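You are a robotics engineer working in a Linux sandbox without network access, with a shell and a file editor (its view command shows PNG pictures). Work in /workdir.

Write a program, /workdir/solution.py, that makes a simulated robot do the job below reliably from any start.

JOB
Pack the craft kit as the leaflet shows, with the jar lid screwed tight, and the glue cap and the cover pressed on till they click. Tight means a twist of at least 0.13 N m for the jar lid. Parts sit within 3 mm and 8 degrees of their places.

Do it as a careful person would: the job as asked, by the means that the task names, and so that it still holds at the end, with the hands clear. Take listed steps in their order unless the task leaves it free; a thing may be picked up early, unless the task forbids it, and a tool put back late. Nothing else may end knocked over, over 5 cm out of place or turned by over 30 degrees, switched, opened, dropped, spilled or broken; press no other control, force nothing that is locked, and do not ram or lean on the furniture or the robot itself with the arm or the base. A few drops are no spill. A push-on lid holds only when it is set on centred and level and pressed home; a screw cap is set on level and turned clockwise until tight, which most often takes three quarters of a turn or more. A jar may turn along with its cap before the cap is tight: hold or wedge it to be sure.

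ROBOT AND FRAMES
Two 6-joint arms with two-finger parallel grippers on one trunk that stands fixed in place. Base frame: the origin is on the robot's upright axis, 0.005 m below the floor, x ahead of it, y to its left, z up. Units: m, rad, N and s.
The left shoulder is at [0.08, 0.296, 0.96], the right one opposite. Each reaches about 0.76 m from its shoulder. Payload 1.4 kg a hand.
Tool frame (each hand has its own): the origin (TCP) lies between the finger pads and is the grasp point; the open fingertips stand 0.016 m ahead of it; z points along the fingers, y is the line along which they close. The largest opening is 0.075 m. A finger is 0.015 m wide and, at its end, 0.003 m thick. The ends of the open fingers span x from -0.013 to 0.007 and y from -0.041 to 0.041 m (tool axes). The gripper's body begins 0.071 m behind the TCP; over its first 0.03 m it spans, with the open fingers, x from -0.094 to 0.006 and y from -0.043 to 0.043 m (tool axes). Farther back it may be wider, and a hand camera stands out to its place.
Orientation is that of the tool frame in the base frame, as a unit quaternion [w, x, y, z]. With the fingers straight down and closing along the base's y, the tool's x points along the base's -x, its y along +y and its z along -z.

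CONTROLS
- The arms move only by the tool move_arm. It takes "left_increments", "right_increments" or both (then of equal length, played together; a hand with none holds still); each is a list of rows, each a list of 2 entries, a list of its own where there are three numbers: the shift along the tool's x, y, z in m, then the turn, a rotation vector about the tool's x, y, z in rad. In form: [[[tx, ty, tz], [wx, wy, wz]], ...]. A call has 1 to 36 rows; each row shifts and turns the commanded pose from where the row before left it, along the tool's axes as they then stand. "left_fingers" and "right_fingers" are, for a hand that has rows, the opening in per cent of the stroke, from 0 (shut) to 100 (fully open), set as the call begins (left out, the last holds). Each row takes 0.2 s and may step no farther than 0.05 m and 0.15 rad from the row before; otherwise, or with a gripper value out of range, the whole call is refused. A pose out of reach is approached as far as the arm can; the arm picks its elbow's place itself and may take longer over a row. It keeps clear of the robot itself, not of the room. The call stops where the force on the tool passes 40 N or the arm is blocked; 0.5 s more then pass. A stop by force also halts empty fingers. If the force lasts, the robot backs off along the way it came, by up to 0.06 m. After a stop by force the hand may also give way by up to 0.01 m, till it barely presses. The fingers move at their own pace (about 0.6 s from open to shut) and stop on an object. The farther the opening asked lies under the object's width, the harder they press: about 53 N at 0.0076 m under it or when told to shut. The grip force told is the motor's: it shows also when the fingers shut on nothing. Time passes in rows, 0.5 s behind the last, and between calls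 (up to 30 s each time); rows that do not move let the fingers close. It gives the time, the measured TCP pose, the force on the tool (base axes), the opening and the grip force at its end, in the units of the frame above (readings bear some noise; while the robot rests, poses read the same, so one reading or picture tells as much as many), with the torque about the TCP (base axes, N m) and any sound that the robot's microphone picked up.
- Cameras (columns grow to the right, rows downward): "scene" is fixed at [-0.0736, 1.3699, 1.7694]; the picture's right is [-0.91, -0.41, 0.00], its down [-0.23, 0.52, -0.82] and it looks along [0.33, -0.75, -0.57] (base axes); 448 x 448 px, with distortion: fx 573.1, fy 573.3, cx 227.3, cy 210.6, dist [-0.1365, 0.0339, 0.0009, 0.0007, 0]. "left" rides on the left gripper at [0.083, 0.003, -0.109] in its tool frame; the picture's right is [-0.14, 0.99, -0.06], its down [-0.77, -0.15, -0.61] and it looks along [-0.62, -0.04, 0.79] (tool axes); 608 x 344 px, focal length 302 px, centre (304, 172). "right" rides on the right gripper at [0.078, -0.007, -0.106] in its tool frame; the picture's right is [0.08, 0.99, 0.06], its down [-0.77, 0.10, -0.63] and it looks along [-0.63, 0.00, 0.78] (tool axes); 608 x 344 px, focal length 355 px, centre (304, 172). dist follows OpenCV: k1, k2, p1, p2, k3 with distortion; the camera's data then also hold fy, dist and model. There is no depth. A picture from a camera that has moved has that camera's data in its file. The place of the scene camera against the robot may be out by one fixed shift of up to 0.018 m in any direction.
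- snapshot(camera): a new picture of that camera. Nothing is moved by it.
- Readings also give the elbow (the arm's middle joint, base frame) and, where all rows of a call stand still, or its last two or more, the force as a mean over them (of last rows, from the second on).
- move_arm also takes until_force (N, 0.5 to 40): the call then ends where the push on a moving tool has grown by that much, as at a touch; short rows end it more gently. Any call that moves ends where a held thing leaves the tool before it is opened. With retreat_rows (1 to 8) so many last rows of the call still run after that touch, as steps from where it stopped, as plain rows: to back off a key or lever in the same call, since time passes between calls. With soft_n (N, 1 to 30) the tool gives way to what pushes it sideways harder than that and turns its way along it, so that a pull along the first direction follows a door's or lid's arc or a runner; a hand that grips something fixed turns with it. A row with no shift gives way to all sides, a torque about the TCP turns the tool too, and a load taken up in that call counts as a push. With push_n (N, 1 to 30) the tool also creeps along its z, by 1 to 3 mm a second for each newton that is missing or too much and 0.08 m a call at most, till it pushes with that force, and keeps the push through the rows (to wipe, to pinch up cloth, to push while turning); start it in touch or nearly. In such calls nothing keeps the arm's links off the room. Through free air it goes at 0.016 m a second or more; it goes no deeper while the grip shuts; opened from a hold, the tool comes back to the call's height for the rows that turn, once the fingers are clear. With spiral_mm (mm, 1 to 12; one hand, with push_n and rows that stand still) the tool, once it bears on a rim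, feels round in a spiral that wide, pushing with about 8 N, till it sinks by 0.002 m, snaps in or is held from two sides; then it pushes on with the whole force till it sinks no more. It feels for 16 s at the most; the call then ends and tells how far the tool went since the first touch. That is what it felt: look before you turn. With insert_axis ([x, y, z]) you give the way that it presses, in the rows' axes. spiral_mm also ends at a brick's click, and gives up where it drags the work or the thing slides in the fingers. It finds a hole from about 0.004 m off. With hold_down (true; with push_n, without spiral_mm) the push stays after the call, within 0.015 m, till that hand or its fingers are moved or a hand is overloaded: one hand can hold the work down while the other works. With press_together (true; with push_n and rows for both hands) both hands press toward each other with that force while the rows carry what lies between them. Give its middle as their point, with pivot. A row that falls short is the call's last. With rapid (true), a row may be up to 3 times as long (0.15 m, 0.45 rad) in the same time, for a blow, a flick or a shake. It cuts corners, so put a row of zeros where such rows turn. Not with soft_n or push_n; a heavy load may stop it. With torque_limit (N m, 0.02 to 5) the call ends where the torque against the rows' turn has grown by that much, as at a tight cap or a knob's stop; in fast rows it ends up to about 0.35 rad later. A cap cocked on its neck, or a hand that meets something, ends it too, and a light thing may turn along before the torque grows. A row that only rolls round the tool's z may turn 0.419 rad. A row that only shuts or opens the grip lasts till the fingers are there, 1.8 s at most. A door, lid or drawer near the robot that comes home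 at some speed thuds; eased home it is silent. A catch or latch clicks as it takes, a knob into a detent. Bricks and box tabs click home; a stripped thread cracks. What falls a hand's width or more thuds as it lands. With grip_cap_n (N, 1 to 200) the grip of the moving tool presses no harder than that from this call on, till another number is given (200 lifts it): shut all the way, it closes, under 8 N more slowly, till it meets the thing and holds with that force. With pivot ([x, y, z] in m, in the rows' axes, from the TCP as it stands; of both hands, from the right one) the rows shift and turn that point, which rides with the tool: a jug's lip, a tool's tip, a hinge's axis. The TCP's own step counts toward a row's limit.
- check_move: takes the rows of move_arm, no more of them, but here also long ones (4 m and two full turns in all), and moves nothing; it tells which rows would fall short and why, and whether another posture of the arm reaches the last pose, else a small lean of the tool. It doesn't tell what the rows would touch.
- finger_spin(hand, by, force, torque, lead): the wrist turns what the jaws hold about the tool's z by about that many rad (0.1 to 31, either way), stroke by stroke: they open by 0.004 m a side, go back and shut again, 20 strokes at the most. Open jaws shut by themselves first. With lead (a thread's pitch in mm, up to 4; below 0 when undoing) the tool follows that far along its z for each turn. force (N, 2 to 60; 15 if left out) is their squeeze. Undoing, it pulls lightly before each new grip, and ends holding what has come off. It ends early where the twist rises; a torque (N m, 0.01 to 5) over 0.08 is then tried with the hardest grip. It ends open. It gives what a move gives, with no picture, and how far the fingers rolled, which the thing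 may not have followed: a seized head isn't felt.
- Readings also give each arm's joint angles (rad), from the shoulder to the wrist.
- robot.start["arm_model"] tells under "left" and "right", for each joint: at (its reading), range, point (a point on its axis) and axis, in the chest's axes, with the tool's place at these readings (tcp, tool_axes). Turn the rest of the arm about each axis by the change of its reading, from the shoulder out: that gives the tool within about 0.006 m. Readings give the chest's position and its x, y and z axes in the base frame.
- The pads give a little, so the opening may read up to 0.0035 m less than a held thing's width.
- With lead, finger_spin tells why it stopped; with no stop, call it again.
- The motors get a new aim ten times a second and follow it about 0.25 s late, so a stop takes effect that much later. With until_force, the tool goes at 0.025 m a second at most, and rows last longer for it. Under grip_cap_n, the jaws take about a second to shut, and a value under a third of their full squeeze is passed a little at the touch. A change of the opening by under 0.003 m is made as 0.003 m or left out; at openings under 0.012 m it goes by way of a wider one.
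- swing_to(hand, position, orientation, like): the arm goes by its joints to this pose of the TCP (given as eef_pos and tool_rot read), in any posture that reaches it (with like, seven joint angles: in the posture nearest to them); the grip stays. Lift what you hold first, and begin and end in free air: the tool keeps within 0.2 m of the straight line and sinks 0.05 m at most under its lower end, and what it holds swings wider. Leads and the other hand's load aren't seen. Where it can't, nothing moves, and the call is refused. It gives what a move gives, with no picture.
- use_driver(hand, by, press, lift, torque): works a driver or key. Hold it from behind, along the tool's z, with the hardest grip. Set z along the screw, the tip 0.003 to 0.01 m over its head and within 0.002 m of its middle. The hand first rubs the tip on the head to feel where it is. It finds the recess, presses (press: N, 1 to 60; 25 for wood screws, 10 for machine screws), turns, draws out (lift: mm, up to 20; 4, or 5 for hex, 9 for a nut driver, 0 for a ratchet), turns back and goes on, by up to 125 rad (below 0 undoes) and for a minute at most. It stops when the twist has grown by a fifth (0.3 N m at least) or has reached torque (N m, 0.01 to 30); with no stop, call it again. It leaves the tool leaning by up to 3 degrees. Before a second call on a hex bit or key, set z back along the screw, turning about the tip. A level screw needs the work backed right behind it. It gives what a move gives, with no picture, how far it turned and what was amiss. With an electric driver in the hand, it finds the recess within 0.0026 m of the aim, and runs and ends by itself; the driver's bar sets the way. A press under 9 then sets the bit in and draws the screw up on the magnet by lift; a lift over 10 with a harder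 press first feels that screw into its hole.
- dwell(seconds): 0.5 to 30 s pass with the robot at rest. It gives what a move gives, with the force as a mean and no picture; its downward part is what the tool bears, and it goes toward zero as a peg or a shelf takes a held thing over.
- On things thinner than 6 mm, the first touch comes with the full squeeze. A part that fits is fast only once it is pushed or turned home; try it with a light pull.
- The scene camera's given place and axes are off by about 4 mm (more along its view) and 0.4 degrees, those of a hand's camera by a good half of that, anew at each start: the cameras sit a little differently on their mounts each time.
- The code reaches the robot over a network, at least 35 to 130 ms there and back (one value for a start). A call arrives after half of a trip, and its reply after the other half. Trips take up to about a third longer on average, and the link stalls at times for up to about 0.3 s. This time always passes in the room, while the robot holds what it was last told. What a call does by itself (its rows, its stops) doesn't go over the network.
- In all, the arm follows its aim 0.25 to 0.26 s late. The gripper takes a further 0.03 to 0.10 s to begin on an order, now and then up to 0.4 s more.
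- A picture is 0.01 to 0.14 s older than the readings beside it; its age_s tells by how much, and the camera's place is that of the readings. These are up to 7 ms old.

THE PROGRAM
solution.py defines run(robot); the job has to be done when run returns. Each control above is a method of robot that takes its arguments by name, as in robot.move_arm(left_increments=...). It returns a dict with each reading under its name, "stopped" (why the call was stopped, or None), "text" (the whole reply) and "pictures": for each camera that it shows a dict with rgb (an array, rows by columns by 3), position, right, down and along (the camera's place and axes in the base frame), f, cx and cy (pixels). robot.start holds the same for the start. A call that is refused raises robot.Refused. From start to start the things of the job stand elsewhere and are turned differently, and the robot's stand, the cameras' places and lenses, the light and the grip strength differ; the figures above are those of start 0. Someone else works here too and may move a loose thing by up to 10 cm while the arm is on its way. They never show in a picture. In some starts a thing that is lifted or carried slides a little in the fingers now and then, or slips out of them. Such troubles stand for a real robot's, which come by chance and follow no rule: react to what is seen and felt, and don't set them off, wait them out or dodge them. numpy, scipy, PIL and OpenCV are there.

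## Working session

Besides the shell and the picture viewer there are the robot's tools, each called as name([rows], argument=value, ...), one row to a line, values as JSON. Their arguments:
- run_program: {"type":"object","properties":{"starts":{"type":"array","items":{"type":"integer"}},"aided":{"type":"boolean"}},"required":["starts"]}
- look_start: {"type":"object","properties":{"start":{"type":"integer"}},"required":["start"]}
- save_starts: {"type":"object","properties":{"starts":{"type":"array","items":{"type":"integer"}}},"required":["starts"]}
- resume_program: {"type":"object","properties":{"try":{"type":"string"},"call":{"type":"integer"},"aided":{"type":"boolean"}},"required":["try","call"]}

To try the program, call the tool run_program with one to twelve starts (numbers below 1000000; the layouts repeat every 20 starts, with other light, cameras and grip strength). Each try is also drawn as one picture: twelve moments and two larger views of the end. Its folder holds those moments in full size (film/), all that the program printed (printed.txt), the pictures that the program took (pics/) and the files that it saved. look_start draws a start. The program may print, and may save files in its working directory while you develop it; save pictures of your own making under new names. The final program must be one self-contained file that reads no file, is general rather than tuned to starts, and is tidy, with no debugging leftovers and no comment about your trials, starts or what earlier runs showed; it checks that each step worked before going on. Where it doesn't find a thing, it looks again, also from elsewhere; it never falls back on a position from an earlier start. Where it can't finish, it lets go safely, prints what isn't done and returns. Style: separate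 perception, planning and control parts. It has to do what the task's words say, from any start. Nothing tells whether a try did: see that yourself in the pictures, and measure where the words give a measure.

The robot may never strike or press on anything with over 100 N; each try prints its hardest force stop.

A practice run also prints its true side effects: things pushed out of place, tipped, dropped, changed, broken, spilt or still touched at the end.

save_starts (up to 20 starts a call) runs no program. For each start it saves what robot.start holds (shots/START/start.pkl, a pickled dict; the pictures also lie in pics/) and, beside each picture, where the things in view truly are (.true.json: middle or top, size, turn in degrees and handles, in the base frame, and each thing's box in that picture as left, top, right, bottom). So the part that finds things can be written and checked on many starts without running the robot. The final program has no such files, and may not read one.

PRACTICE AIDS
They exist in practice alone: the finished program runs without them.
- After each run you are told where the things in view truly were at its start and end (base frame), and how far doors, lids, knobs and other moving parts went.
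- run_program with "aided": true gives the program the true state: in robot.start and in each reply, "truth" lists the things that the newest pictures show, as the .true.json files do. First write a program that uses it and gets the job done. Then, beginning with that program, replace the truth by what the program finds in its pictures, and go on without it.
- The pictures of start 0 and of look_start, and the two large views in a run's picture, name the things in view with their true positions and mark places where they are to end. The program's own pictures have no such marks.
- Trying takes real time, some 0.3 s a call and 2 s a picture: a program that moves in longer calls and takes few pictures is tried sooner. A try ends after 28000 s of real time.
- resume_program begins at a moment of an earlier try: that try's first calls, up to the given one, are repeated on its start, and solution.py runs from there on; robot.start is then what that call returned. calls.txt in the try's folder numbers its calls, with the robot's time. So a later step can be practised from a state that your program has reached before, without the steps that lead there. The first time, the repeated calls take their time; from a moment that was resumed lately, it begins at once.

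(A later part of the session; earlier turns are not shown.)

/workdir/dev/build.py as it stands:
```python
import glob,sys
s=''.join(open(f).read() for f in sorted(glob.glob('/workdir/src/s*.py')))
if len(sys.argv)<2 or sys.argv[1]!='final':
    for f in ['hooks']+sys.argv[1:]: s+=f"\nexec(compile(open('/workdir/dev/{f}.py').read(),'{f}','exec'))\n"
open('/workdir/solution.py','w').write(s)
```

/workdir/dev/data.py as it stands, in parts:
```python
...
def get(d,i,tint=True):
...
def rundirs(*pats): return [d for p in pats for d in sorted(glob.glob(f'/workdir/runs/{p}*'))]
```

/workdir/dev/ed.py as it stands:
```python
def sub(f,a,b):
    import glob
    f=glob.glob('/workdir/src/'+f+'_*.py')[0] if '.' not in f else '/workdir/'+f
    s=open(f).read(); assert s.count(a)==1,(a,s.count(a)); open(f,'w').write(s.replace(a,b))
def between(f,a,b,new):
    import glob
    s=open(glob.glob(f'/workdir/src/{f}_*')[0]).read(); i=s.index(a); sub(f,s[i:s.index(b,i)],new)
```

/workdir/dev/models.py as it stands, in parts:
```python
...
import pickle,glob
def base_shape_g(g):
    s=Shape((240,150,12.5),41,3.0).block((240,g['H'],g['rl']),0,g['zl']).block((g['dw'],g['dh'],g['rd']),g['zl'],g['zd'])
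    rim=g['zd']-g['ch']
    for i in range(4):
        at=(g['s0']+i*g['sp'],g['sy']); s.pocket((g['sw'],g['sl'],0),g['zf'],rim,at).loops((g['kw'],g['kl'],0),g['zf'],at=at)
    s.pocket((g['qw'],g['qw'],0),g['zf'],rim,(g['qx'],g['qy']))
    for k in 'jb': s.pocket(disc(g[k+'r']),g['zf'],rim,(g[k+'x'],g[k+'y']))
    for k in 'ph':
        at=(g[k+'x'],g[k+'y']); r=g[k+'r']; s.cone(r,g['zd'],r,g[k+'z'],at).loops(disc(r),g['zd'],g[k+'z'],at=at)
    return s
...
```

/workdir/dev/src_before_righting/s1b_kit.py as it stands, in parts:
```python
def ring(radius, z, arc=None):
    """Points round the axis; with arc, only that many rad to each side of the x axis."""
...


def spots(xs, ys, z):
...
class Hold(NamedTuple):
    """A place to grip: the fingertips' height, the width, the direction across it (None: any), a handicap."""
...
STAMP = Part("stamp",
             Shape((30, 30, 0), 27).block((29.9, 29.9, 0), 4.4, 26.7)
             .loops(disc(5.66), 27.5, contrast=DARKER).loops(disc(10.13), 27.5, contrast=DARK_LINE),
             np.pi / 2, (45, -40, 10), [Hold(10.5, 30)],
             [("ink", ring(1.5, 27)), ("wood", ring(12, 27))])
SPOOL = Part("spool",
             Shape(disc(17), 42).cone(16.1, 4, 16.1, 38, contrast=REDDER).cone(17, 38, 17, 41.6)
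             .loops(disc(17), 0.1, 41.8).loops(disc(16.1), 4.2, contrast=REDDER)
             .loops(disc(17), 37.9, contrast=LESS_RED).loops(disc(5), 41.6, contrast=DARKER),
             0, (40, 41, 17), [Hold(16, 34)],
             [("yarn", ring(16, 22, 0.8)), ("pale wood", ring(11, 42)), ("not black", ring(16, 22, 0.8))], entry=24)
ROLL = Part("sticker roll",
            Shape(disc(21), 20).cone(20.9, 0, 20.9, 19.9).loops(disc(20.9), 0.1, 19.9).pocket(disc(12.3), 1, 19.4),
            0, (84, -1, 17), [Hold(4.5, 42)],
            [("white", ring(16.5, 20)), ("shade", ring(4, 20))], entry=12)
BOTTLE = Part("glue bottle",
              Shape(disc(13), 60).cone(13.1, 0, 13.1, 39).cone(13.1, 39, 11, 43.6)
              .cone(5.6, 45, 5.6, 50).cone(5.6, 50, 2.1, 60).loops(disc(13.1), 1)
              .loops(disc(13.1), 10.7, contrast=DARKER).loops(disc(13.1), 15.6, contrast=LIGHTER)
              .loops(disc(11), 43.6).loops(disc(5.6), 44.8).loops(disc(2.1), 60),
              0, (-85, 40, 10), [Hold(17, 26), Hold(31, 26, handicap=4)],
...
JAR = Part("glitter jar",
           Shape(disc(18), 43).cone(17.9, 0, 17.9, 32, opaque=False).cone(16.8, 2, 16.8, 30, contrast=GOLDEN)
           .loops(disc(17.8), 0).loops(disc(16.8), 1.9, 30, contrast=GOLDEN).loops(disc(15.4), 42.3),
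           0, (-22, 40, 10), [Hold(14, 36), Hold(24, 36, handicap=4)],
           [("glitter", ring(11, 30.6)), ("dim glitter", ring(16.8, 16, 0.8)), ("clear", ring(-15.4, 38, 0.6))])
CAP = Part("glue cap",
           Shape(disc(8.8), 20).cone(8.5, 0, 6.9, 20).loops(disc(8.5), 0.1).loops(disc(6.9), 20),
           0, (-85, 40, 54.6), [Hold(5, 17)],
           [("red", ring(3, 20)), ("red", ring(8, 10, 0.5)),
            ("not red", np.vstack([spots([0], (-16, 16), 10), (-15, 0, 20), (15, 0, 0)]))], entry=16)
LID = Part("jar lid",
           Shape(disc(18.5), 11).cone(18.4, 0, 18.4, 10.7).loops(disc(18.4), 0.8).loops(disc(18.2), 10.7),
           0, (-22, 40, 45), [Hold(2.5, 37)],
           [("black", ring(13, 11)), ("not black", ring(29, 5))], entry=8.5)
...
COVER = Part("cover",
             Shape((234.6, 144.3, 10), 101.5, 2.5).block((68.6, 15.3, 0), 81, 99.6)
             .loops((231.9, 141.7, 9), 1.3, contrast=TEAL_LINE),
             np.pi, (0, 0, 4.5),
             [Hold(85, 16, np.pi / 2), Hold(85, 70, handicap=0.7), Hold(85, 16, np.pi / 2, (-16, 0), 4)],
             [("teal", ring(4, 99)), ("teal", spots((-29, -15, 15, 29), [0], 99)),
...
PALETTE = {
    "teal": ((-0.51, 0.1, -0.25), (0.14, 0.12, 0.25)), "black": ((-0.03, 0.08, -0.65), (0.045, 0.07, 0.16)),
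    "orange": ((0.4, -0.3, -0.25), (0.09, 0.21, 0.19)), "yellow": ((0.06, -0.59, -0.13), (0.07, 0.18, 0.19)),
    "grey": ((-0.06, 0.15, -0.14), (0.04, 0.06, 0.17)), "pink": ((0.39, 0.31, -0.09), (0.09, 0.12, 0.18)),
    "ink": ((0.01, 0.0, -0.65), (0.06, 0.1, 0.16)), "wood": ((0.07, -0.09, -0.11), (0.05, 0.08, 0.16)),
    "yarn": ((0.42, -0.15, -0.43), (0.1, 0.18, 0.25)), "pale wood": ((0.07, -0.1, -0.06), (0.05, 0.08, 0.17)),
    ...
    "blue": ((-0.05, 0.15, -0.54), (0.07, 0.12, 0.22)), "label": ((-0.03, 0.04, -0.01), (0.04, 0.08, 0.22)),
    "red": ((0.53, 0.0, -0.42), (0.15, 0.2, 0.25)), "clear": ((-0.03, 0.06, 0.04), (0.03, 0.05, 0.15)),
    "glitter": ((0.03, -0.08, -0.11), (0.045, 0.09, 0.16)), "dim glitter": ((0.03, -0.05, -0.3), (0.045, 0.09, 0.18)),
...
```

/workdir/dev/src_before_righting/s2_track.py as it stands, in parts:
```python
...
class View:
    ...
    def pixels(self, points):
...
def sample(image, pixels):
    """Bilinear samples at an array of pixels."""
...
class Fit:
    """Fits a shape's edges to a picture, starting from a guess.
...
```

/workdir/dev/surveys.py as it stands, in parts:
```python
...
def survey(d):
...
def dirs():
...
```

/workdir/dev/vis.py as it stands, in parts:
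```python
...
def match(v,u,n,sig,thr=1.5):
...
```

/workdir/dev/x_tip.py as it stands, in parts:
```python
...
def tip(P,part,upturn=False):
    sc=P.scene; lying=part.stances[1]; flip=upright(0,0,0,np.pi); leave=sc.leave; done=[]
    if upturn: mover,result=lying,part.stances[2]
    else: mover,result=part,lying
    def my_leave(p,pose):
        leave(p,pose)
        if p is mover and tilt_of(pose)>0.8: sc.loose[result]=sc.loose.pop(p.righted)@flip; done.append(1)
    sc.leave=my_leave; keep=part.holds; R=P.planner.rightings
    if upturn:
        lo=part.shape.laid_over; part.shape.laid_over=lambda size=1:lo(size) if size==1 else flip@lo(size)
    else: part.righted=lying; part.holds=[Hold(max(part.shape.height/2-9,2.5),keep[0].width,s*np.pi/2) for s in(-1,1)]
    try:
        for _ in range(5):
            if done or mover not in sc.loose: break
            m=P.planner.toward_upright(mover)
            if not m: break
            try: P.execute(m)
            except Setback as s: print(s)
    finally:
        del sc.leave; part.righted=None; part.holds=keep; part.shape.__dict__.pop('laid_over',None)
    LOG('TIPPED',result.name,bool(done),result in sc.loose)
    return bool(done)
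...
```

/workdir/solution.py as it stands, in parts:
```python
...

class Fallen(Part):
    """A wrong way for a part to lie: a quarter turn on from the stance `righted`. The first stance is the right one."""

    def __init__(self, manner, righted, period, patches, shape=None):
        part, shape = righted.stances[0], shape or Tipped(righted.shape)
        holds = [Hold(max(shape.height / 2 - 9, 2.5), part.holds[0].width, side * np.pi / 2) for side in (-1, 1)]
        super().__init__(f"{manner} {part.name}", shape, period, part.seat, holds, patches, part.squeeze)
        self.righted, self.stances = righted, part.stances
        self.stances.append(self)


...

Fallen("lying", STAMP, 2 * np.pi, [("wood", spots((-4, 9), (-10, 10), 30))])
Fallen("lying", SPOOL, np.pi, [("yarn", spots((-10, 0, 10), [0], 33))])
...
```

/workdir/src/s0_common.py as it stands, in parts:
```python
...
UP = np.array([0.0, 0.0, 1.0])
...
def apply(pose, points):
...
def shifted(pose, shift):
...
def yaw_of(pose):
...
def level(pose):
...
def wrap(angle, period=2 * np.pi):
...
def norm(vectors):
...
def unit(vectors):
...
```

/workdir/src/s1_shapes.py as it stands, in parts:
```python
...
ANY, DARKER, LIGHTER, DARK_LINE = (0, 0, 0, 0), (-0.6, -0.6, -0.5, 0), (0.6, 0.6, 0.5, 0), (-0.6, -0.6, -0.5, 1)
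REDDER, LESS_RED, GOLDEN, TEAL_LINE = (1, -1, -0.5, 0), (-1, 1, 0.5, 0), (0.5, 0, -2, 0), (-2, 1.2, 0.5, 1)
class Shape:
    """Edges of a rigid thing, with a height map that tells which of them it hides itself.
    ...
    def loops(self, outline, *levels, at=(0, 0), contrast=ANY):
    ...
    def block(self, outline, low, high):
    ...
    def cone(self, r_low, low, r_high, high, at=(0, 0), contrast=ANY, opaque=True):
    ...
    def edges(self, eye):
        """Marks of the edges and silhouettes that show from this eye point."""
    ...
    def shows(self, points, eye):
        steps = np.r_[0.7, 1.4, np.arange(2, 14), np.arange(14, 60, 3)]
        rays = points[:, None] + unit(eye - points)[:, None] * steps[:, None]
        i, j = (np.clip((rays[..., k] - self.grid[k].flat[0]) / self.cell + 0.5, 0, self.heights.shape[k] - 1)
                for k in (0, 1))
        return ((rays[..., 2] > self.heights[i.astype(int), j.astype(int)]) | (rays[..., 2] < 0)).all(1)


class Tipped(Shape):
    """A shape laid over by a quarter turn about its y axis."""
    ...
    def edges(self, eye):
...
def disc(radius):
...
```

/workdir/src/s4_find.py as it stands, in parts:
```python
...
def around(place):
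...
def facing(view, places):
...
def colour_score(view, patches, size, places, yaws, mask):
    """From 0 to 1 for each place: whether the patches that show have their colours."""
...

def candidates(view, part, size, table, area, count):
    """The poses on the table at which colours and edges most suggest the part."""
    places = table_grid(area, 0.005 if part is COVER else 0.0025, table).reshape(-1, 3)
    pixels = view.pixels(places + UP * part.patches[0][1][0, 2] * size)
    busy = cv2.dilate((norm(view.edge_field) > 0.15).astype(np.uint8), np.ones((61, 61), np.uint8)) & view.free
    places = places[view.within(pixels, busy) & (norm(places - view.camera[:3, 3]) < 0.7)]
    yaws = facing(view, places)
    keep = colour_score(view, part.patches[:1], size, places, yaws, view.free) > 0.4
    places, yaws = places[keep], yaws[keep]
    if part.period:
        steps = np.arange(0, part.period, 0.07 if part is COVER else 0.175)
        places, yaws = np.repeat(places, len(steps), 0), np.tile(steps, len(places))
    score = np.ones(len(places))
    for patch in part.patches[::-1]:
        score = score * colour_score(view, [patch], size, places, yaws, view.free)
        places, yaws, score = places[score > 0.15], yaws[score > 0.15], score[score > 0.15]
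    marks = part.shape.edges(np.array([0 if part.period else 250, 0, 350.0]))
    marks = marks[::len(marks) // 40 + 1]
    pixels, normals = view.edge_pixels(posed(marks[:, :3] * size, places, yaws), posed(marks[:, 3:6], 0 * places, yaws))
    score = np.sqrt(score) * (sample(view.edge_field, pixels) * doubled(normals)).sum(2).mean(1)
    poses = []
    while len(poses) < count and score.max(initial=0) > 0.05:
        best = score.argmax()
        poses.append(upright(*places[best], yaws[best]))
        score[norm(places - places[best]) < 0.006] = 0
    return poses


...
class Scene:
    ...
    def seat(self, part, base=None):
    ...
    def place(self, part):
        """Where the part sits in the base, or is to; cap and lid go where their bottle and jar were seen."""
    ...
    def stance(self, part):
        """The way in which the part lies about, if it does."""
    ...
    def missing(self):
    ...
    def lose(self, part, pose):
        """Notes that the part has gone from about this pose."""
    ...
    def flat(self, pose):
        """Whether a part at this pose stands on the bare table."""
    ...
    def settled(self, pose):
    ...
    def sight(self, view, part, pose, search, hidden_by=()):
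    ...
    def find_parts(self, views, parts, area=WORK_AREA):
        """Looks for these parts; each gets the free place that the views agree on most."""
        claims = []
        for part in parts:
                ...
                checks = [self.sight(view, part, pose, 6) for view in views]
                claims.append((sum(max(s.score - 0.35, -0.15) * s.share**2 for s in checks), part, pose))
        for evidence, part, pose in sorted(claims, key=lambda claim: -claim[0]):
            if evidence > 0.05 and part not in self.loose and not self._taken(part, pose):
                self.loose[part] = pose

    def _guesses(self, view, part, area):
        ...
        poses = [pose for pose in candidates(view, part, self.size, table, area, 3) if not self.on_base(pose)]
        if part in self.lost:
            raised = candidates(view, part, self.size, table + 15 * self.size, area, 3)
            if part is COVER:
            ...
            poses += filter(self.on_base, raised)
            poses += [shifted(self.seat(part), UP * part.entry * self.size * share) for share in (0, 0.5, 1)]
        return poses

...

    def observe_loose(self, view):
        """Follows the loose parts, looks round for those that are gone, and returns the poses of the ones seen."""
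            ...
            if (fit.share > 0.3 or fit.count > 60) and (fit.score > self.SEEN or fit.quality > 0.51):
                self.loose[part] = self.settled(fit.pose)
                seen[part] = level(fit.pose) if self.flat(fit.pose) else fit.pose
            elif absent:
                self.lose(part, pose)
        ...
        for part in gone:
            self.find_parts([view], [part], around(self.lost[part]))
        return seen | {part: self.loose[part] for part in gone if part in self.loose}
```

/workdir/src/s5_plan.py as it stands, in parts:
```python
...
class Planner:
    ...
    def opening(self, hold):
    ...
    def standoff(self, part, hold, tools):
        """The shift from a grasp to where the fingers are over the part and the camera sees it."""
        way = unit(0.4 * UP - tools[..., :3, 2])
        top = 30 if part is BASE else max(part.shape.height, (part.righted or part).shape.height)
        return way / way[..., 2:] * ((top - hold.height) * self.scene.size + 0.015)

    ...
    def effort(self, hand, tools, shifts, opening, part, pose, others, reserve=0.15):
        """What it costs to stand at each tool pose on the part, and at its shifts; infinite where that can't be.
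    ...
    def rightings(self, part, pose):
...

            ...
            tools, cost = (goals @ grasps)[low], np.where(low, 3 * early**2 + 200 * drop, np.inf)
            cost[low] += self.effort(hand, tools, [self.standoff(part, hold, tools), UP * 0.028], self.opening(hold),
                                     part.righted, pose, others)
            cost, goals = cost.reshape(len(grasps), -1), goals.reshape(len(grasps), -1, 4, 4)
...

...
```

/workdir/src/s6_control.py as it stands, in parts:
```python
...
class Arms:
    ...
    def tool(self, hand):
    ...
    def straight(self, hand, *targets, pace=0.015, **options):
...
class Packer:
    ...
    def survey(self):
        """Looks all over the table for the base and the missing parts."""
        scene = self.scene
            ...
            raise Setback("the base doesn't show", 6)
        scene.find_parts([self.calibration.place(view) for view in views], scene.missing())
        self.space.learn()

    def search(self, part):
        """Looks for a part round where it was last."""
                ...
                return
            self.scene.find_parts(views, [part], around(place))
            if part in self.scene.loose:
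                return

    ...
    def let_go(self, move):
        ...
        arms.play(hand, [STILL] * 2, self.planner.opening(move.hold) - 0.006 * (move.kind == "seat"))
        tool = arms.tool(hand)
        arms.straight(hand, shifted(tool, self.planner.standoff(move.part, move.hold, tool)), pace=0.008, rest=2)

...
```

View /workdir/v/a.png

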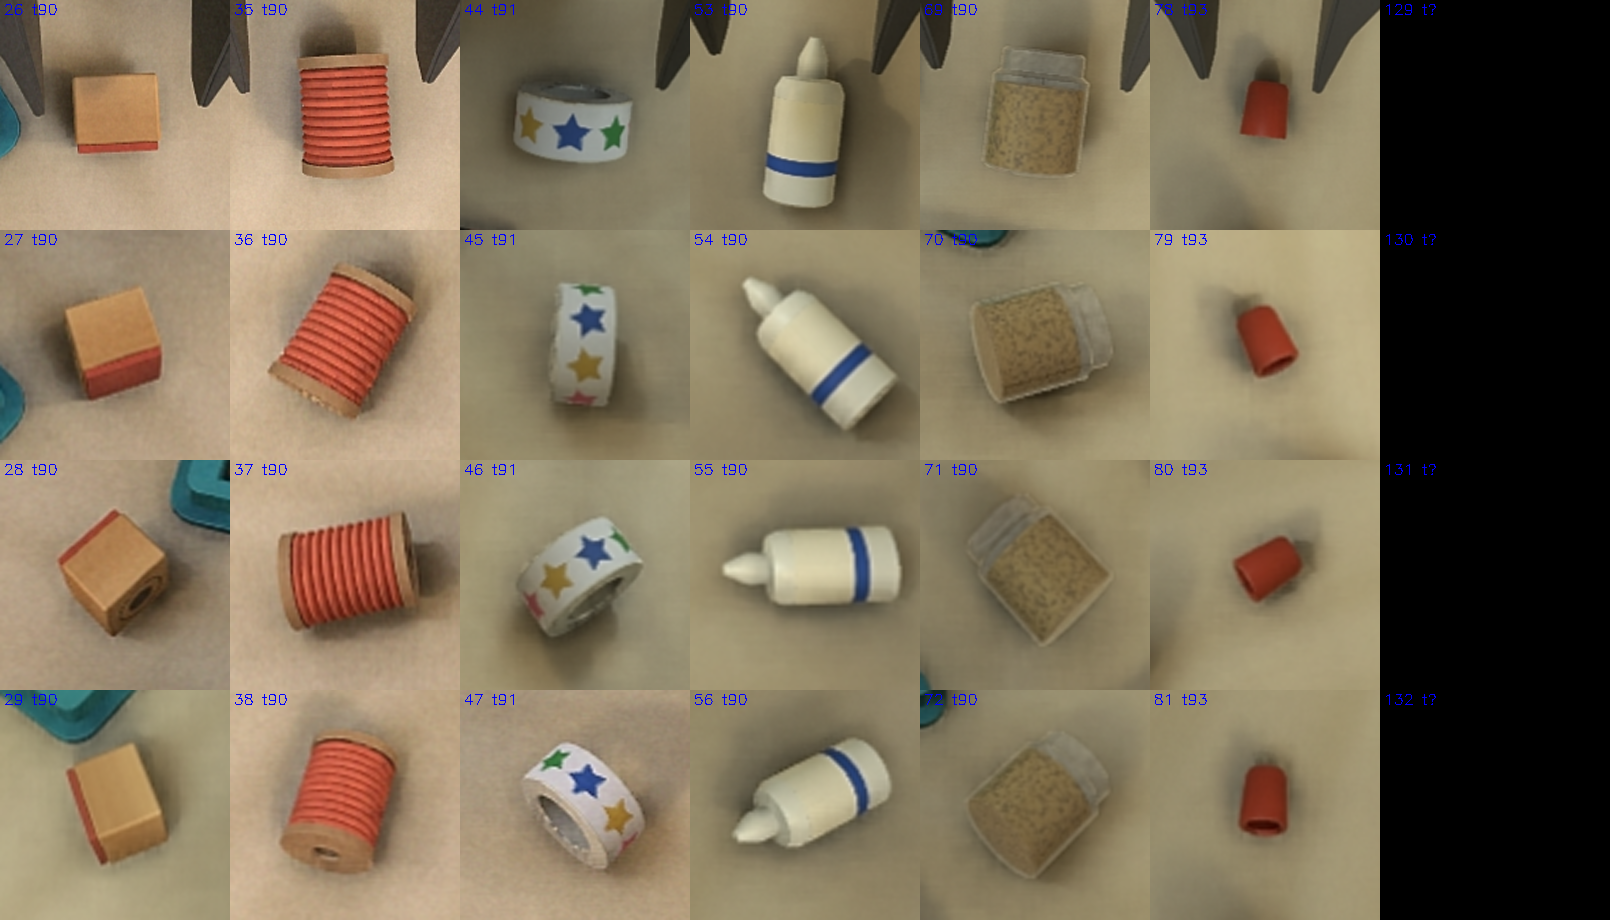

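```bash
cd /workdir/dev && cat > e_.py <<'EOF'
from ed import *
between('s1b','Fallen("lying", STAMP','\n\ndef base_shape','''FALLEN = [
    Fallen(STAMP, 2 * np.pi, [("wood", ring(5, 30)), ("wood", spots((-6, 10), (-11, 11), 30)),
                              ("red", spots([-11.5], (-8, 0, 8), 29))]),
    Fallen(SPOOL, np.pi, [("yarn", ring(7, 32)), ("pale wood", spots((-19, 19), (-4, 4), 33.5))]),
    Fallen(ROLL, np.pi, [("white", ring(8, 41)), ("white", spots((-8.5, 8.5), (-10, 0, 10), 40))]),
    Fallen(BOTTLE, 2 * np.pi, [("lit label", ring(4, 26)), ("white", spots((-25, 20), [0], 22)),
                               ("lit blue", spots([-17], (-5, 0, 5), 25.5))]),
    Fallen(JAR, 2 * np.pi, [("dim glitter", ring(5, 34)), ("dim glitter", spots([-15], (-6, 6), 33)),
                            ("clear", spots([16], (-6, 0, 6), 31))]),
    Fallen(CAP, 2 * np.pi, [("red", ring(3, 16)), ("not red", ring(19, 8))]),
    Fallen(LID, 2 * np.pi, [("black", ring(3, 36.5)), ("not black", ring(30, 18))]),
    Fallen(STAMP, np.pi / 2, [("red", ring(10, 27)), ("not red", ring(22, 27))],
           Shape((30, 30, 0), 27).block((29.9, 29.9, 0), 0.3, 22.6).loops((28, 28, 0), 27, contrast=REDDER)),
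    Fallen(CAP, 0, CAP.patches, Shape(disc(8.8), 20).cone(6.9, 0, 8.5, 20).loops(disc(6.9), 0).loops(disc(8.5), 20)),
    Fallen(LID, 0, LID.patches, LID.shape)]
MOUTHS = {CAP: Shape(disc(8.8), 20).loops(disc(6.3), 20, contrast=DARKER),  # as they show when upturned
          LID: Shape(disc(18.5), 11).loops(disc(15.9), 10.9, contrast=DARKER)}
''')
between('s1b','class Fallen(Part):','        holds = [Hold(max(','''class Fallen(Part):
    """A further stance of a part, a quarter turn on from the one before (righted): first lying, then upturned."""

    def __init__(self, part, period, patches, upturned_shape=None):
        manner, shape = ("upturned", upturned_shape) if upturned_shape else ("lying", Tipped(part.shape))
''')
sub('s1b','self.righted, self.stances = righted, part.stances','self.righted, self.stances = part.stances[-1], part.stances')
sub('s1b','''    "red": ((0.53''','''    "lit blue": ((-0.2, 0.4, -0.4), (0.1, 0.15, 0.22)), "lit label": ((-0.03, 0.0, 0.15), (0.04, 0.08, 0.2)),
    "red": ((0.53''')
sub('s1','''        return ((rays[..., 2] > self.heights[i.astype(int), j.astype(int)]) | (rays[..., 2] < 0)).all(1)''',
'''        below = rays[..., 2] < np.clip(points[:, 2:], 0, 1.5)
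        return (below | (rays[..., 2] > self.heights[i.astype(int), j.astype(int)])).all(1)''')
sub('s4','''        """Looks for these parts; each gets the free place that the views agree on most."""''','''        """Looks for these parts or stances; each part gets the free place and stance that the views agree on most."""''')
sub('s4','''                claims.append((sum(max(s.score - 0.35, -0.15) * s.share**2 for s in checks), part, pose))''',
'''                doubt = 0.4 if part.righted else 0.35
                claims.append((sum(max(s.score - doubt, -0.15) * s.share**2 for s in checks), part, pose))''')
sub('s4','part not in self.loose and not self._taken','not self.stance(part) and not self._taken')
sub('s4','''        if part in self.lost:
            raised''','''        if part.stances[0] in self.lost:
            raised''')
sub('s4','''            poses += [shifted(self.seat(part), UP''','''        if part in self.lost:
            poses += [shifted(self.seat(part), UP''')
sub('s4','''                self.loose[part] = self.settled(fit.pose)
                seen[part] = level(fit.pose) if self.flat(fit.pose) else fit.pose
''','''                if part in MOUTHS and part in self.lost and self._gapes(part, fit):
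                    del self.loose[part]
                    part = part.stances[-1]
                self.loose[part] = self.settled(fit.pose)
                seen[part] = level(fit.pose) if self.flat(fit.pose) else fit.pose
''')
sub('s4','around(self.lost[part]))','around(self.lost[part.stances[0]]))')
sub('s4','''    def observe_loose(self, view):''','''    def _gapes(self, part, fit):
        """Whether a close look from above shows the mouth of a cap or lid."""
        eye = (fit.view.camera - fit.pose)[:3, 3]
        mouth = Fit(fit.view, MOUTHS[part], self.size, fit.pose, [0.0003] * 3 + [0.001] * 3, spread=1.5)
        return fit.share > 0.9 and norm(eye) < 0.2 and unit(eye)[2] > 0.45 and mouth.quality > 0.55

    def observe_loose(self, view):''')
sub('s5','max(part.shape.height, (part.righted or part).shape.height)','part.shape.height')
sub('s5','''            cost[low] += self.effort(hand, tools, [self.standoff(part, hold, tools), UP * 0.028], self.opening(hold),
                                     part.righted, pose, others)''','''            shifts = [self.standoff(part.righted, hold, tools), UP * 0.028]
            cost[low] += self.effort(hand, tools, shifts, self.opening(hold), part.righted, pose, others)''')
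sub('s6','''        tool = arms.tool(hand)
        arms.straight(hand, shifted(tool, self.planner.standoff(move.part, move.hold, tool)), pace=0.008, rest=2)''','''        tool, stance = arms.tool(hand), self.scene.stance(move.part) or move.part
        arms.straight(hand, shifted(tool, self.planner.standoff(stance, move.hold, tool)), pace=0.008, rest=2)''')
sub('s6','''        scene.find_parts([self.calibration.place(view) for view in views], scene.missing())
''','''        missing = scene.missing()
        fallen = [stance for stance in FALLEN if stance.stances[0] in missing and self.planner.rounds > 1]
        scene.find_parts([self.calibration.place(view) for view in views], missing + fallen)
''')
sub('s6','"""Looks all over the table for the base and the missing parts."""','"""Looks all over the table for the base and the missing parts; from the second time on, for fallen ones too."""')
sub('s6','''            self.scene.find_parts(views, [part], around(place))
            if part in self.scene.loose:
                return''','''            if len(views) > 1:
                self.scene.find_parts(views, part.stances, around(place))
            if self.scene.stance(part):
                return''')
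EOF
python e_.py && python build.py && cat models.py | head -20 && grep -n "pic " ../runs/054_start233/log.txt | wc -l; sed -n 612,618p ../runs/054_start233/log.txt; sed -n 808,816p ../runs/054_start233/log.txt;  sed -n 856,875p ../runs/054_start233/log.txt
```

```text
# parametric shapes for bundle fitting (dev only)
import glob
for f_ in sorted(glob.glob('/workdir/src/s*.py')): exec(compile(open(f_).read(),f_,'exec'))
import pickle,glob
def base_shape_g(g):
    s=Shape((240,150,12.5),41,3.0).block((240,g['H'],g['rl']),0,g['zl']).block((g['dw'],g['dh'],g['rd']),g['zl'],g['zd'])
    rim=g['zd']-g['ch']
    for i in range(4):
        at=(g['s0']+i*g['sp'],g['sy']); s.pocket((g['sw'],g['sl'],0),g['zf'],rim,at).loops((g['kw'],g['kl'],0),g['zf'],at=at)
    s.pocket((g['qw'],g['qw'],0),g['zf'],rim,(g['qx'],g['qy']))
    for k in 'jb': s.pocket(disc(g[k+'r']),g['zf'],rim,(g[k+'x'],g[k+'y']))
    for k in 'ph':
        at=(g[k+'x'],g[k+'y']); r=g[k+'r']; s.cone(r,g['zd'],r,g[k+'z'],at).loops(disc(r),g['zd'],g[k+'z'],at=at)
    return s
GB=dict(H=150,rl=12.5,zl=4.5,dw=226.4,dh=136.2,rd=6.5,zd=17,zf=10,s0=-92,sp=33,sy=-26,sw=16.6,sl=67.6,kw=12.2,kl=56.4,ch=1.2,qx=45,qy=-40,qw=31.6,jx=-22,jy=40,jr=18.8,bx=-85,by=40,br=13.8,px=40,py=41,pr=3.8,pz=40,hx=84,hy=-1,hr=11.3,hz=28.2)
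def finger_shape(g,o):
    s=Shape(2,2,0,0,1,1.0)
    for sy in(-1,1):
        s.lines(*[(x,sy*(o*500+y),z) for x,y,z in[(g['ax'],0,-10),(g['bx'],0,g['tz']),(g['cx'],0,g['tz']),(g['cx'],g['dy'],g['tz']),(g['cx'],g['ey'],-12)]])
    return s
148
  #240 pic 88
    fit 88 base q0.75 c1.00 sh0.06 n79 [ 2.7 -0.2 -0.6 -0.  -0.3  0.5]
    fit 88 lying sticker roll q0.66 c0.88 sh0.55 n109 [ 0.3 -4.1  0.4  0.1 -0.1 -0.6]
    fit 88 lying jar lid q0.70 c0.98 sh1.00 n130 [-2.8 -5.9  2.3  0.2  0.1  0.3]
TIPPED lying jar lid True True
  #241 move r n29 t479.4 [307.4 -78.2 940.6] F [1.3 0.3 0.5] Mz -0.01 o 0.0045  
  #242 pic 89
  #320 move r n5 t604.9 [ 388.6 -166.9  782.7] F [-1.2 -0.2  1.1] Mz 0.02 o 0.0152  
  #321 move r n2 t606.1 [ 390.1 -166.5  783.3] F [-1.6  0.4  2.7] Mz 0.0 o 0.0302  
  #322 move r n9 t608.5 [ 393.4 -179.8  815.5] F [ 0.9  1.5 -1. ] Mz -0.01 o 0.0302  
  #323 pic 120
    fit 120 base q0.73 c1.00 sh0.45 n588 [-0.1 -0.1  1.2  0.4 -0.1 -0.1]
    fit 120 lying jar lid q0.76 c0.96 sh0.67 n60 [-0.2  1.8  2.2  0.   0.   0.6]
TIPPED upturned glue cap True True
  #324 move r n21 t613.8 [ 325.8 -207.9  939.5] F [ 1.2  0.  -1.2] Mz -0.03 o 0.0043  
  #325 pic 121
  #347 move r n5 t657.6 [ 316.  -131.2  787.1] F [-2.  -0.9  2.3] Mz -0.03 o 0.0334  
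  #348 move r n2 t658.8 [ 316.1 -131.2  787.3] F [-1.  -0.6  1.6] Mz 0.02 o 0.0494  
  #349 move r n10 t661.4 [ 336.8 -142.1  826.8] F [ 0.4 -0.3 -1.5] Mz -0.03 o 0.0494  
  #350 pic 129
    fit 129 lying sticker roll q0.70 c0.96 sh1.00 n195 [ 2.5 -2.5  0.7  0.1 -0.2 -0.6]
    fit 129 jar lid q0.71 c0.84 sh1.00 n110 [-5.8  3.5  2.   0.  -0.   0. ]
TIPPED upturned jar lid True True
  #351 move r n12 t664.8 [309.5 -77.7 940.4] F [2.  1.2 0.5] Mz 0.01 o 0.0021  
  #352 pic 130
  #353 move r n31 t671.8 [ 355.1 -149.3  941.4] F [ 0.3 -1.  -0.8] Mz -0.01 o 0.0021  
  #354 pic 131
  #355 move r n28 t678.1 [ 255.7 -115.   939. ] F [1.9 0.5 0.1] Mz 0.0 o 0.0021  
  #356 pic 132
  #357 move r n11 t681.1 [ 244.7 -272.1 1039.5] F [ 0.3  1.  -1.5] Mz 0.01 o 0.0202  
  #358 move l n7 t683.2 [ 269.6  298.  1003.4] F [ 0.9 -0.5  1.7] Mz 0.04 o 0.004  
  #359 pic 133
  #360 move l n8 t685.6 [ 192.8  264.6 1002.1] F [-0.5  1.9  1.2] Mz 0.01 o 0.004  
  #361 pic 134
  #362 move l n12 t688.8 [ 259.2  236.6 1002.2] F [-3.  -0.2 -1.5] Mz -0.05 o 0.004  
  #363 pic 135
```

```bash
cd /workdir/dev && cat > t_fall.py <<'EOF'
from data import *
import re,time,sys
np.set_printoptions(precision=2,suppress=True,linewidth=200)
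def cases(d):
    last=0
    for l in open(d+'/log.txt'):
        m=re.search(r'pic (\d+)',l)
        if m: last=int(m[1])
        m=re.match(r'TIPPED (.*) True',l.rstrip().rsplit(' ',1)[0])
        if m: yield N[m[1]] if m[1] in N else None,last
for d in rundirs(*sys.argv[1:]):
    for st,i in cases(d):
        if st is None: continue
        try: V=[get(d,j) for j in range(i+1,i+4)]
        except FileNotFoundError: continue
        sc=V[0][1]; V=[v for v,_ in V]; part=st.stances[0]
        if st not in sc.loose: print(st.name,'not loose'); continue
        pose=sc.loose[st]; sc.lose(st,pose)
        S=[sc.sight(v,st,pose,8) for v in V]
        print(d[-12:],st.name,i,' '.join(f'q{s.quality:.2f} c{s.colours:.2f}' for s in S))
        for col,pts in st.patches:
            if not col.startswith('not'): print('     ',col,PALETTE[col][0],*[np.median(sample(s.view.tones,s.view.pixels(apply(s.pose,pts*sc.size))),0) for s in S])
        for W in (V[:2],V[1:],V):
            t=time.time(); out=[]
            for s in part.stances:
                sc.find_parts(W,[s],around(pose[:3,3])); p=sc.loose.pop(s,None)
                if p is not None: out.append(f"{s.name.split()[0]} {norm((p-pose)[:3,3])*1000:.0f}mm {np.degrees(wrap(yaw_of(p)-yaw_of(pose),s.period or 1e-3)):.0f}° "+'/'.join(f'{sc.sight(v,s,p,6).score:.2f}' for v in W))
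            sc.find_parts(W,part.stances,around(pose[:3,3])); w=sc.stance(part); sc.loose.pop(w,None)
            print('   ','OK ' if w is st else 'BAD',' | '.join(out),f'{(time.time()-t)/2:.1f}s')
EOF
python t_fall.py 054
```

```text
054_start230 lying stamp 26 q0.72 c0.70 q0.69 c0.88 q0.56 c0.94
      wood (0.07, -0.09, -0.11) [ 0.14 -0.19 -0.07] [ 0.13 -0.17 -0.16] [ 0.12 -0.15 -0.09]
      wood (0.07, -0.09, -0.11) [ 0.13 -0.19 -0.05] [ 0.12 -0.17 -0.14] [ 0.11 -0.14 -0.07]
      red (0.53, 0.0, -0.42) [ 0.46 -0.05 -0.28] [ 0.39 -0.09 -0.42] [ 0.34 -0.04 -0.32]
    OK  lying 2mm -1° 0.65/0.66 1.3s
    OK  lying 2mm -1° 0.66/0.54 1.1s
    OK  lying 2mm -1° 0.65/0.66/0.54 1.8s
054_start230 lying spool 35 q0.70 c0.98 q0.74 c0.98 q0.73 c0.98
      yarn (0.42, -0.15, -0.43) [ 0.42 -0.05 -0.28] [ 0.42 -0.07 -0.33] [ 0.42 -0.05 -0.27]
      pale wood (0.07, -0.1, -0.06) [ 0.09 -0.1  -0.18] [ 0.09 -0.09 -0.19] [ 0.1  -0.09 -0.21]
    OK  lying 1mm -0° 0.64/0.81 0.4s
    OK  lying 1mm -0° 0.81/0.65 0.4s
    OK  lying 1mm -0° 0.64/0.81/0.65 0.6s
054_start230 lying sticker roll 44 q0.70 c0.97 q0.74 c0.99 q0.77 c0.98
      white (-0.06, 0.1, 0.1) [-0.07  0.15  0.15] [-0.06  0.14  0.14] [-0.06  0.14  0.18]
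      white (-0.06, 0.1, 0.1) [-0.06  0.13  0.16] [-0.05  0.11  0.1 ] [-0.05  0.12  0.16]
    OK  lying 10mm -7° 0.69/0.74 2.4s
    OK  lying 1mm 1° 0.74/0.77 2.0s
    OK  lying 1mm 1° 0.69/0.74/0.77 3.3s
054_start230 lying glue bottle 53 q0.82 c0.95 q0.82 c0.95 q0.84 c0.96
      lit label (-0.03, 0.0, 0.15) [-0.04  0.05  0.28] [-0.04  0.05  0.28] [-0.03  0.05  0.28]
      white (-0.06, 0.1, 0.1) [-0.05  0.09  0.23] [-0.05  0.08  0.18] [-0.05  0.09  0.21]
      lit blue (-0.2, 0.4, -0.4) [-0.27  0.54 -0.3 ] [-0.27  0.53 -0.32] [-0.26  0.52 -0.33]
    OK  lying 1mm -0° 0.80/0.81 1.2s
    OK  lying 1mm -0° 0.81/0.84 1.3s
    OK  lying 1mm -0° 0.80/0.81/0.84 1.9s
054_start230 lying glitter jar 69 q0.50 c0.95 q0.49 c0.92 q0.46 c0.96
      dim glitter (0.03, -0.05, -0.3) [ 0.06 -0.11 -0.23] [ 0.06 -0.12 -0.15] [ 0.05 -0.11 -0.22]
      dim glitter (0.03, -0.05, -0.3) [ 0.06 -0.11 -0.24] [ 0.06 -0.11 -0.13] [ 0.05 -0.1  -0.23]
      clear (-0.03, 0.06, 0.04) [-0.01  0.05 -0.03] [-0.01  0.05 -0.09] [-0.02  0.05 -0.08]Traceback (most recent call last):
  File "/workdir/dev/t_fall.py", line 26, in <module>
    sc.find_parts(W,[s],around(pose[:3,3])); p=sc.loose.pop(s,None)
    ~~~~~~~~~~~~~^^^^^^^^^^^^^^^^^^^^^^^^^^
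  File "/workdir/src/s4_find.py", line 226, in find_parts
    for view in views for pose in self._guesses(view, part, area)]
                                  ~~~~~~~~~~~~~^^^^^^^^^^^^^^^^^^
  File "/workdir/src/s4_find.py", line 244, in _guesses
    poses = [pose for pose in candidates(view, part, self.size, table, area, 3) if not self.on_base(pose)]
                              ~~~~~~~~~~^^^^^^^^^^^^^^^^^^^^^^^^^^^^^^^^^^^^^^^
  File "/workdir/src/s4_find.py", line 61, in candidates
    score = np.sqrt(score) * (sample(view.edge_field, pixels) * doubled(normals)).sum(2).mean(1)
                              ~~~~~~^^^^^^^^^^^^^^^^^^^^^^^^^
  File "/workdir/src/s2_track.py", line 113, in sample
    values = cv2.remap(image, grid, None, cv2.INTER_LINEAR, borderMode=cv2.BORDER_REPLICATE)
cv2.error: OpenCV(4.12.0) /io/opencv/modules/imgproc/src/imgwarp.cpp:1713: error: (-215:Assertion failed) dst.cols < SHRT_MAX && dst.rows < SHRT_MAX && src.cols < SHRT_MAX && src.rows < SHRT_MAX in function 'remap'
```

```bash
cd /workdir/dev && cat > e_.py <<'EOF'
from ed import *
between('s4','''    yaws = facing(view, places)
    keep =''','''    marks = part.shape.edges(np.array([0 if''','''    yaws = facing(view, places)
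    steps = np.arange(0, part.period or 0.01, 0.07 if part is COVER else 0.175)
    keep = best_of(colour_score(view, part.patches[:1], size, places, yaws, view.free), 0.4, 300000 // len(steps))
    places, yaws = np.repeat(places[keep], len(steps), 0), np.tile(steps, len(keep)) if part.period else yaws[keep]
    score = np.ones(len(places))
    for k, patch in enumerate(part.patches[::-1], 1):
        score = score * colour_score(view, [patch], size, places, yaws, view.free)
        keep = best_of(score, 0.15, 40000 if k == len(part.patches) else None)
        places, yaws, score = places[keep], yaws[keep], score[keep]
''')
sub('s4','''def candidates(''','''def best_of(scores, least, count):
    return np.argsort(-scores)[:(scores > least).sum()][:count]


def candidates(''')
sub('s1b','''"lit blue": ((-0.2, 0.4, -0.4), (0.1, 0.15, 0.22)), "lit label": ((-0.03, 0.0, 0.15), (0.04, 0.08, 0.2)),''','''"lit blue": ((-0.22, 0.45, -0.33), (0.1, 0.17, 0.22)), "lit label": ((-0.04, 0.05, 0.22), (0.04, 0.08, 0.2)),''')
EOF
python e_.py && python t_fall.py 054 | tail -n +27
```

```text
054_start230 lying glitter jar 69 q0.50 c0.95 q0.49 c0.92 q0.46 c0.96
      dim glitter (0.03, -0.05, -0.3) [ 0.06 -0.11 -0.23] [ 0.06 -0.12 -0.15] [ 0.05 -0.11 -0.22]
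      dim glitter (0.03, -0.05, -0.3) [ 0.06 -0.11 -0.24] [ 0.06 -0.11 -0.13] [ 0.05 -0.1  -0.23]
      clear (-0.03, 0.06, 0.04) [-0.01  0.05 -0.03] [-0.01  0.05 -0.09] [-0.02  0.05 -0.08]
    OK  lying 2mm -0° 0.50/0.48 3.0s
    OK  lying 1mm 1° 0.48/0.46 2.8s
    OK  lying 2mm -0° 0.50/0.48/0.46 4.4s
054_start230 lying glue cap 78 q0.81 c0.97 q0.76 c0.97 q0.83 c0.97
      red (0.53, 0.0, -0.42) [ 0.53 -0.1  -0.42] [ 0.52 -0.1  -0.47] [ 0.53 -0.12 -0.45]
    OK  glue 4mm -0° 0.46/0.32 | lying 1mm -0° 0.80/0.75 | upturned 4mm -0° 0.44/0.50 0.4s
    OK  glue 2mm 0° 0.40/0.47 | lying 1mm -0° 0.75/0.82 0.4s
    OK  glue 2mm 0° 0.44/0.40/0.47 | lying 1mm -0° 0.80/0.75/0.82 0.5s
054_start233 lying sticker roll 40 q0.77 c0.98 q0.73 c0.98 q0.70 c0.97
      white (-0.06, 0.1, 0.1) [-0.09  0.13  0.09] [-0.09  0.13  0.08] [-0.1   0.15  0.12]
      white (-0.06, 0.1, 0.1) [-0.08  0.1   0.05] [-0.08  0.1   0.05] [-0.09  0.12  0.1 ]
    OK  lying 2mm 1° 0.76/0.73 1.7s
    OK  lying 2mm -1° 0.73/0.68 1.6s
    OK  lying 2mm 1° 0.76/0.73/0.69 2.5s
054_start233 lying glue bottle 49 q0.82 c0.96 q0.73 c0.95 q0.75 c0.96
      lit label (-0.04, 0.05, 0.22) [-0.08  0.05  0.12] [-0.08  0.06  0.15] [-0.07  0.06  0.15]
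      white (-0.06, 0.1, 0.1) [-0.09  0.08  0.04] [-0.08  0.08  0.06] [-0.09  0.09  0.1 ]
      lit blue (-0.22, 0.45, -0.33) [-0.2   0.44 -0.39] [-0.24  0.48 -0.37] [-0.25  0.49 -0.37]
    OK  lying 3mm -0° 0.81/0.72 1.2s
    OK  lying 1mm -1° 0.72/0.74 1.2s
    OK  lying 6mm -7° 0.81/0.72/0.74 1.9s
054_start233 lying glitter jar 64 q0.50 c0.93 q0.58 c0.19 q0.61 c0.94
      dim glitter (0.03, -0.05, -0.3) [ 0.   -0.13 -0.23] [ 0.01 -0.14 -0.23] [ 0.   -0.14 -0.21]
      dim glitter (0.03, -0.05, -0.3) [-0.   -0.14 -0.24] [ 0.01 -0.14 -0.25] [ 0.01 -0.14 -0.21]
      clear (-0.03, 0.06, 0.04) [-0.05  0.05 -0.02] [ 0.   -0.06 -0.29] [-0.05  0.07 -0.09]
    BAD  2.7s
    OK  lying 1mm 0° 0.35/0.60 2.9s
    OK  lying 1mm 0° 0.49/0.35/0.60 4.5s
054_start233 lying glue cap 73 q0.82 c0.97 q0.75 c0.97 q0.82 c0.97
      red (0.53, 0.0, -0.42) [ 0.49  0.05 -0.45] [ 0.46  0.04 -0.43] [ 0.48  0.03 -0.45]
    OK  glue 3mm -0° 0.50/0.35 | lying 1mm 1° 0.81/0.75 | upturned 4mm 0° 0.42/0.49 0.6s
    OK  glue 122mm 0° 0.48/0.46 | lying 0mm 0° 0.75/0.81 | upturned 141mm -0° 0.00/0.56 0.8s
    OK  glue 1mm 0° 0.52/0.38/0.53 | lying 1mm 1° 0.81/0.75/0.81 | upturned 141mm -0° 0.00/0.00/0.56 1.0s
054_start233 lying jar lid 88 q0.77 c0.97 q0.76 c0.96 q0.77 c0.97
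      black (-0.03, 0.08, -0.65) [-0.04  0.07 -0.73] [-0.04  0.08 -0.71] [-0.05  0.08 -0.69]
    OK  jar 6mm -0° 0.43/0.37 | lying 1mm 180° 0.76/0.74 0.6s
    OK  lying 1mm -0° 0.75/0.77 0.8s
    OK  jar 6mm -0° 0.43/0.37/0.35 | lying 1mm 180° 0.76/0.74/0.75 1.2s
054_start233 upturned glue cap 120 q0.30 c0.01 q0.32 c0.01 q0.26 c0.01
      red (0.53, 0.0, -0.42) [-0.    0.02  0.07] [0.02 0.02 0.02] [ 0.02 -0.01 -0.01]
      red (0.53, 0.0, -0.42) [0.01 0.01 0.01] [ 0.02  0.02 -0.02] [ 0.12 -0.   -0.23]
    BAD glue 23mm 0° 0.41/0.45 | lying 23mm 170° 0.79/0.80 0.6s
    BAD glue 140mm -0° 0.00/0.54 | lying 23mm 170° 0.80/0.64 | upturned 156mm 0° 0.00/0.54 0.7s
    BAD glue 23mm 0° 0.41/0.45/0.45 | lying 23mm 170° 0.79/0.80/0.64 | upturned 156mm 0° 0.00/0.00/0.54 1.0s
054_start233 upturned jar lid 129 q0.75 c0.81 q0.81 c0.82 q0.75 c0.73
      black (-0.03, 0.08, -0.65) [-0.03  0.05 -0.91] [-0.04  0.08 -0.78] [-0.03  0.04 -0.91]
    BAD jar 1mm 0° 0.71/0.76 | upturned 1mm 0° 0.71/0.76 0.6s
    BAD jar 1mm 0° 0.76/0.68 | upturned 1mm 0° 0.76/0.68 0.7s
    BAD jar 1mm 0° 0.71/0.76/0.68 | upturned 1mm 0° 0.71/0.76/0.68 1.0s
```

```bash
cd /workdir/dev && sed -i 's/doubt = 0.4 if part.righted else 0.35/doubt = 0.37 if part.righted else 0.35/' ../src/s4_find.py && cat > t_fall2.py <<'EOF'
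from surveys import *
def one(d):
    V,sc,T=survey(d); out=[]; rng=np.random.default_rng(1)
    for p in [STAMP,SPOOL,ROLL,BOTTLE,JAR,CAP,LID]:
        if p not in T or p not in sc.loose: continue
        W=[v for v in V if norm((v.camera-T[p])[:3,3])<0.42 and sc.sight(v,p,T[p],0).share>0.9]
        if len(W)<2: continue
        W=[W[k] for k in rng.permutation(len(W))[:2]]; keep=sc.loose[p]; sc.lose(p,keep)
        sc.find_parts(W,p.stances,around(keep[:3,3])); w=sc.stance(p); q=sc.loose.pop(w,None)
        if w is not p or norm((q-keep)[:3,3])>0.012: out.append((d[-12:],p.name,w and w.name,w and round(norm((q-keep)[:3,3])*1000),[v.id for v in W],[round(sc.sight(v,p,keep,6).score,2) for v in W],w and [round(sc.sight(v,w,q,6).score,2) for v in W]))
        else: out.append(None)
        sc.loose[p]=keep
    return out
if __name__=='__main__':
    with mp.Pool(2) as P: R=sum(P.map(one,dirs()[-60:]),[])
    print(len(R)); [print(*r) for r in R if r]
EOF
time OMP_NUM_THREADS=1 python t_fall2.py
```

```text
196
031_start153 glue bottle glue bottle 12 [8, 10] [np.float64(0.64), np.float64(0.67)] [np.float64(0.66), np.float64(0.67)]
real	2m22.618s
user	4m16.413s
sys	0m19.864s
```

```bash
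cd /workdir/dev && echo 'pack' > tip.txt && python build.py x_tip && cat summ ctx
```

```text
#!/bin/bash
# summ RUN: one block per start
for d in /workdir/runs/$1_start*; do echo "== $(basename $d) moves $(grep -c ^MOVE $d/log.txt) gauges $(grep -c gauge $d/log.txt) sunk $(grep -c gaugeS $d/log.txt)"; grep -nE "SETB|CRASH|END|DOUBT|!#" $d/log.txt | grep -vE "torque grew|heard: snap|hardest at [0-9]+ N$|DOUBT.* None " | cut -c1-${W:-200}; done
#!/bin/bash
# ctx RUN_startN from,to [parts-regex to keep among fits]
sed -n "$2p" /workdir/runs/$1/log.txt | awk -v k="${3:-base}" '/^    fit/{if($0!~k)next; key=$2$3; if(key==last){n++; if(n>1)next}else n=0; last=key} / pic [0-9]+$/{next} /seated|dep /{next} 1' | sed -E 's/ +/ /g; s/stops so far: [0-9]+, the hardest at [0-9]+ N//; s/\{.until_force.: 22\}/uf/' | cut -c1-${W:-130}
```

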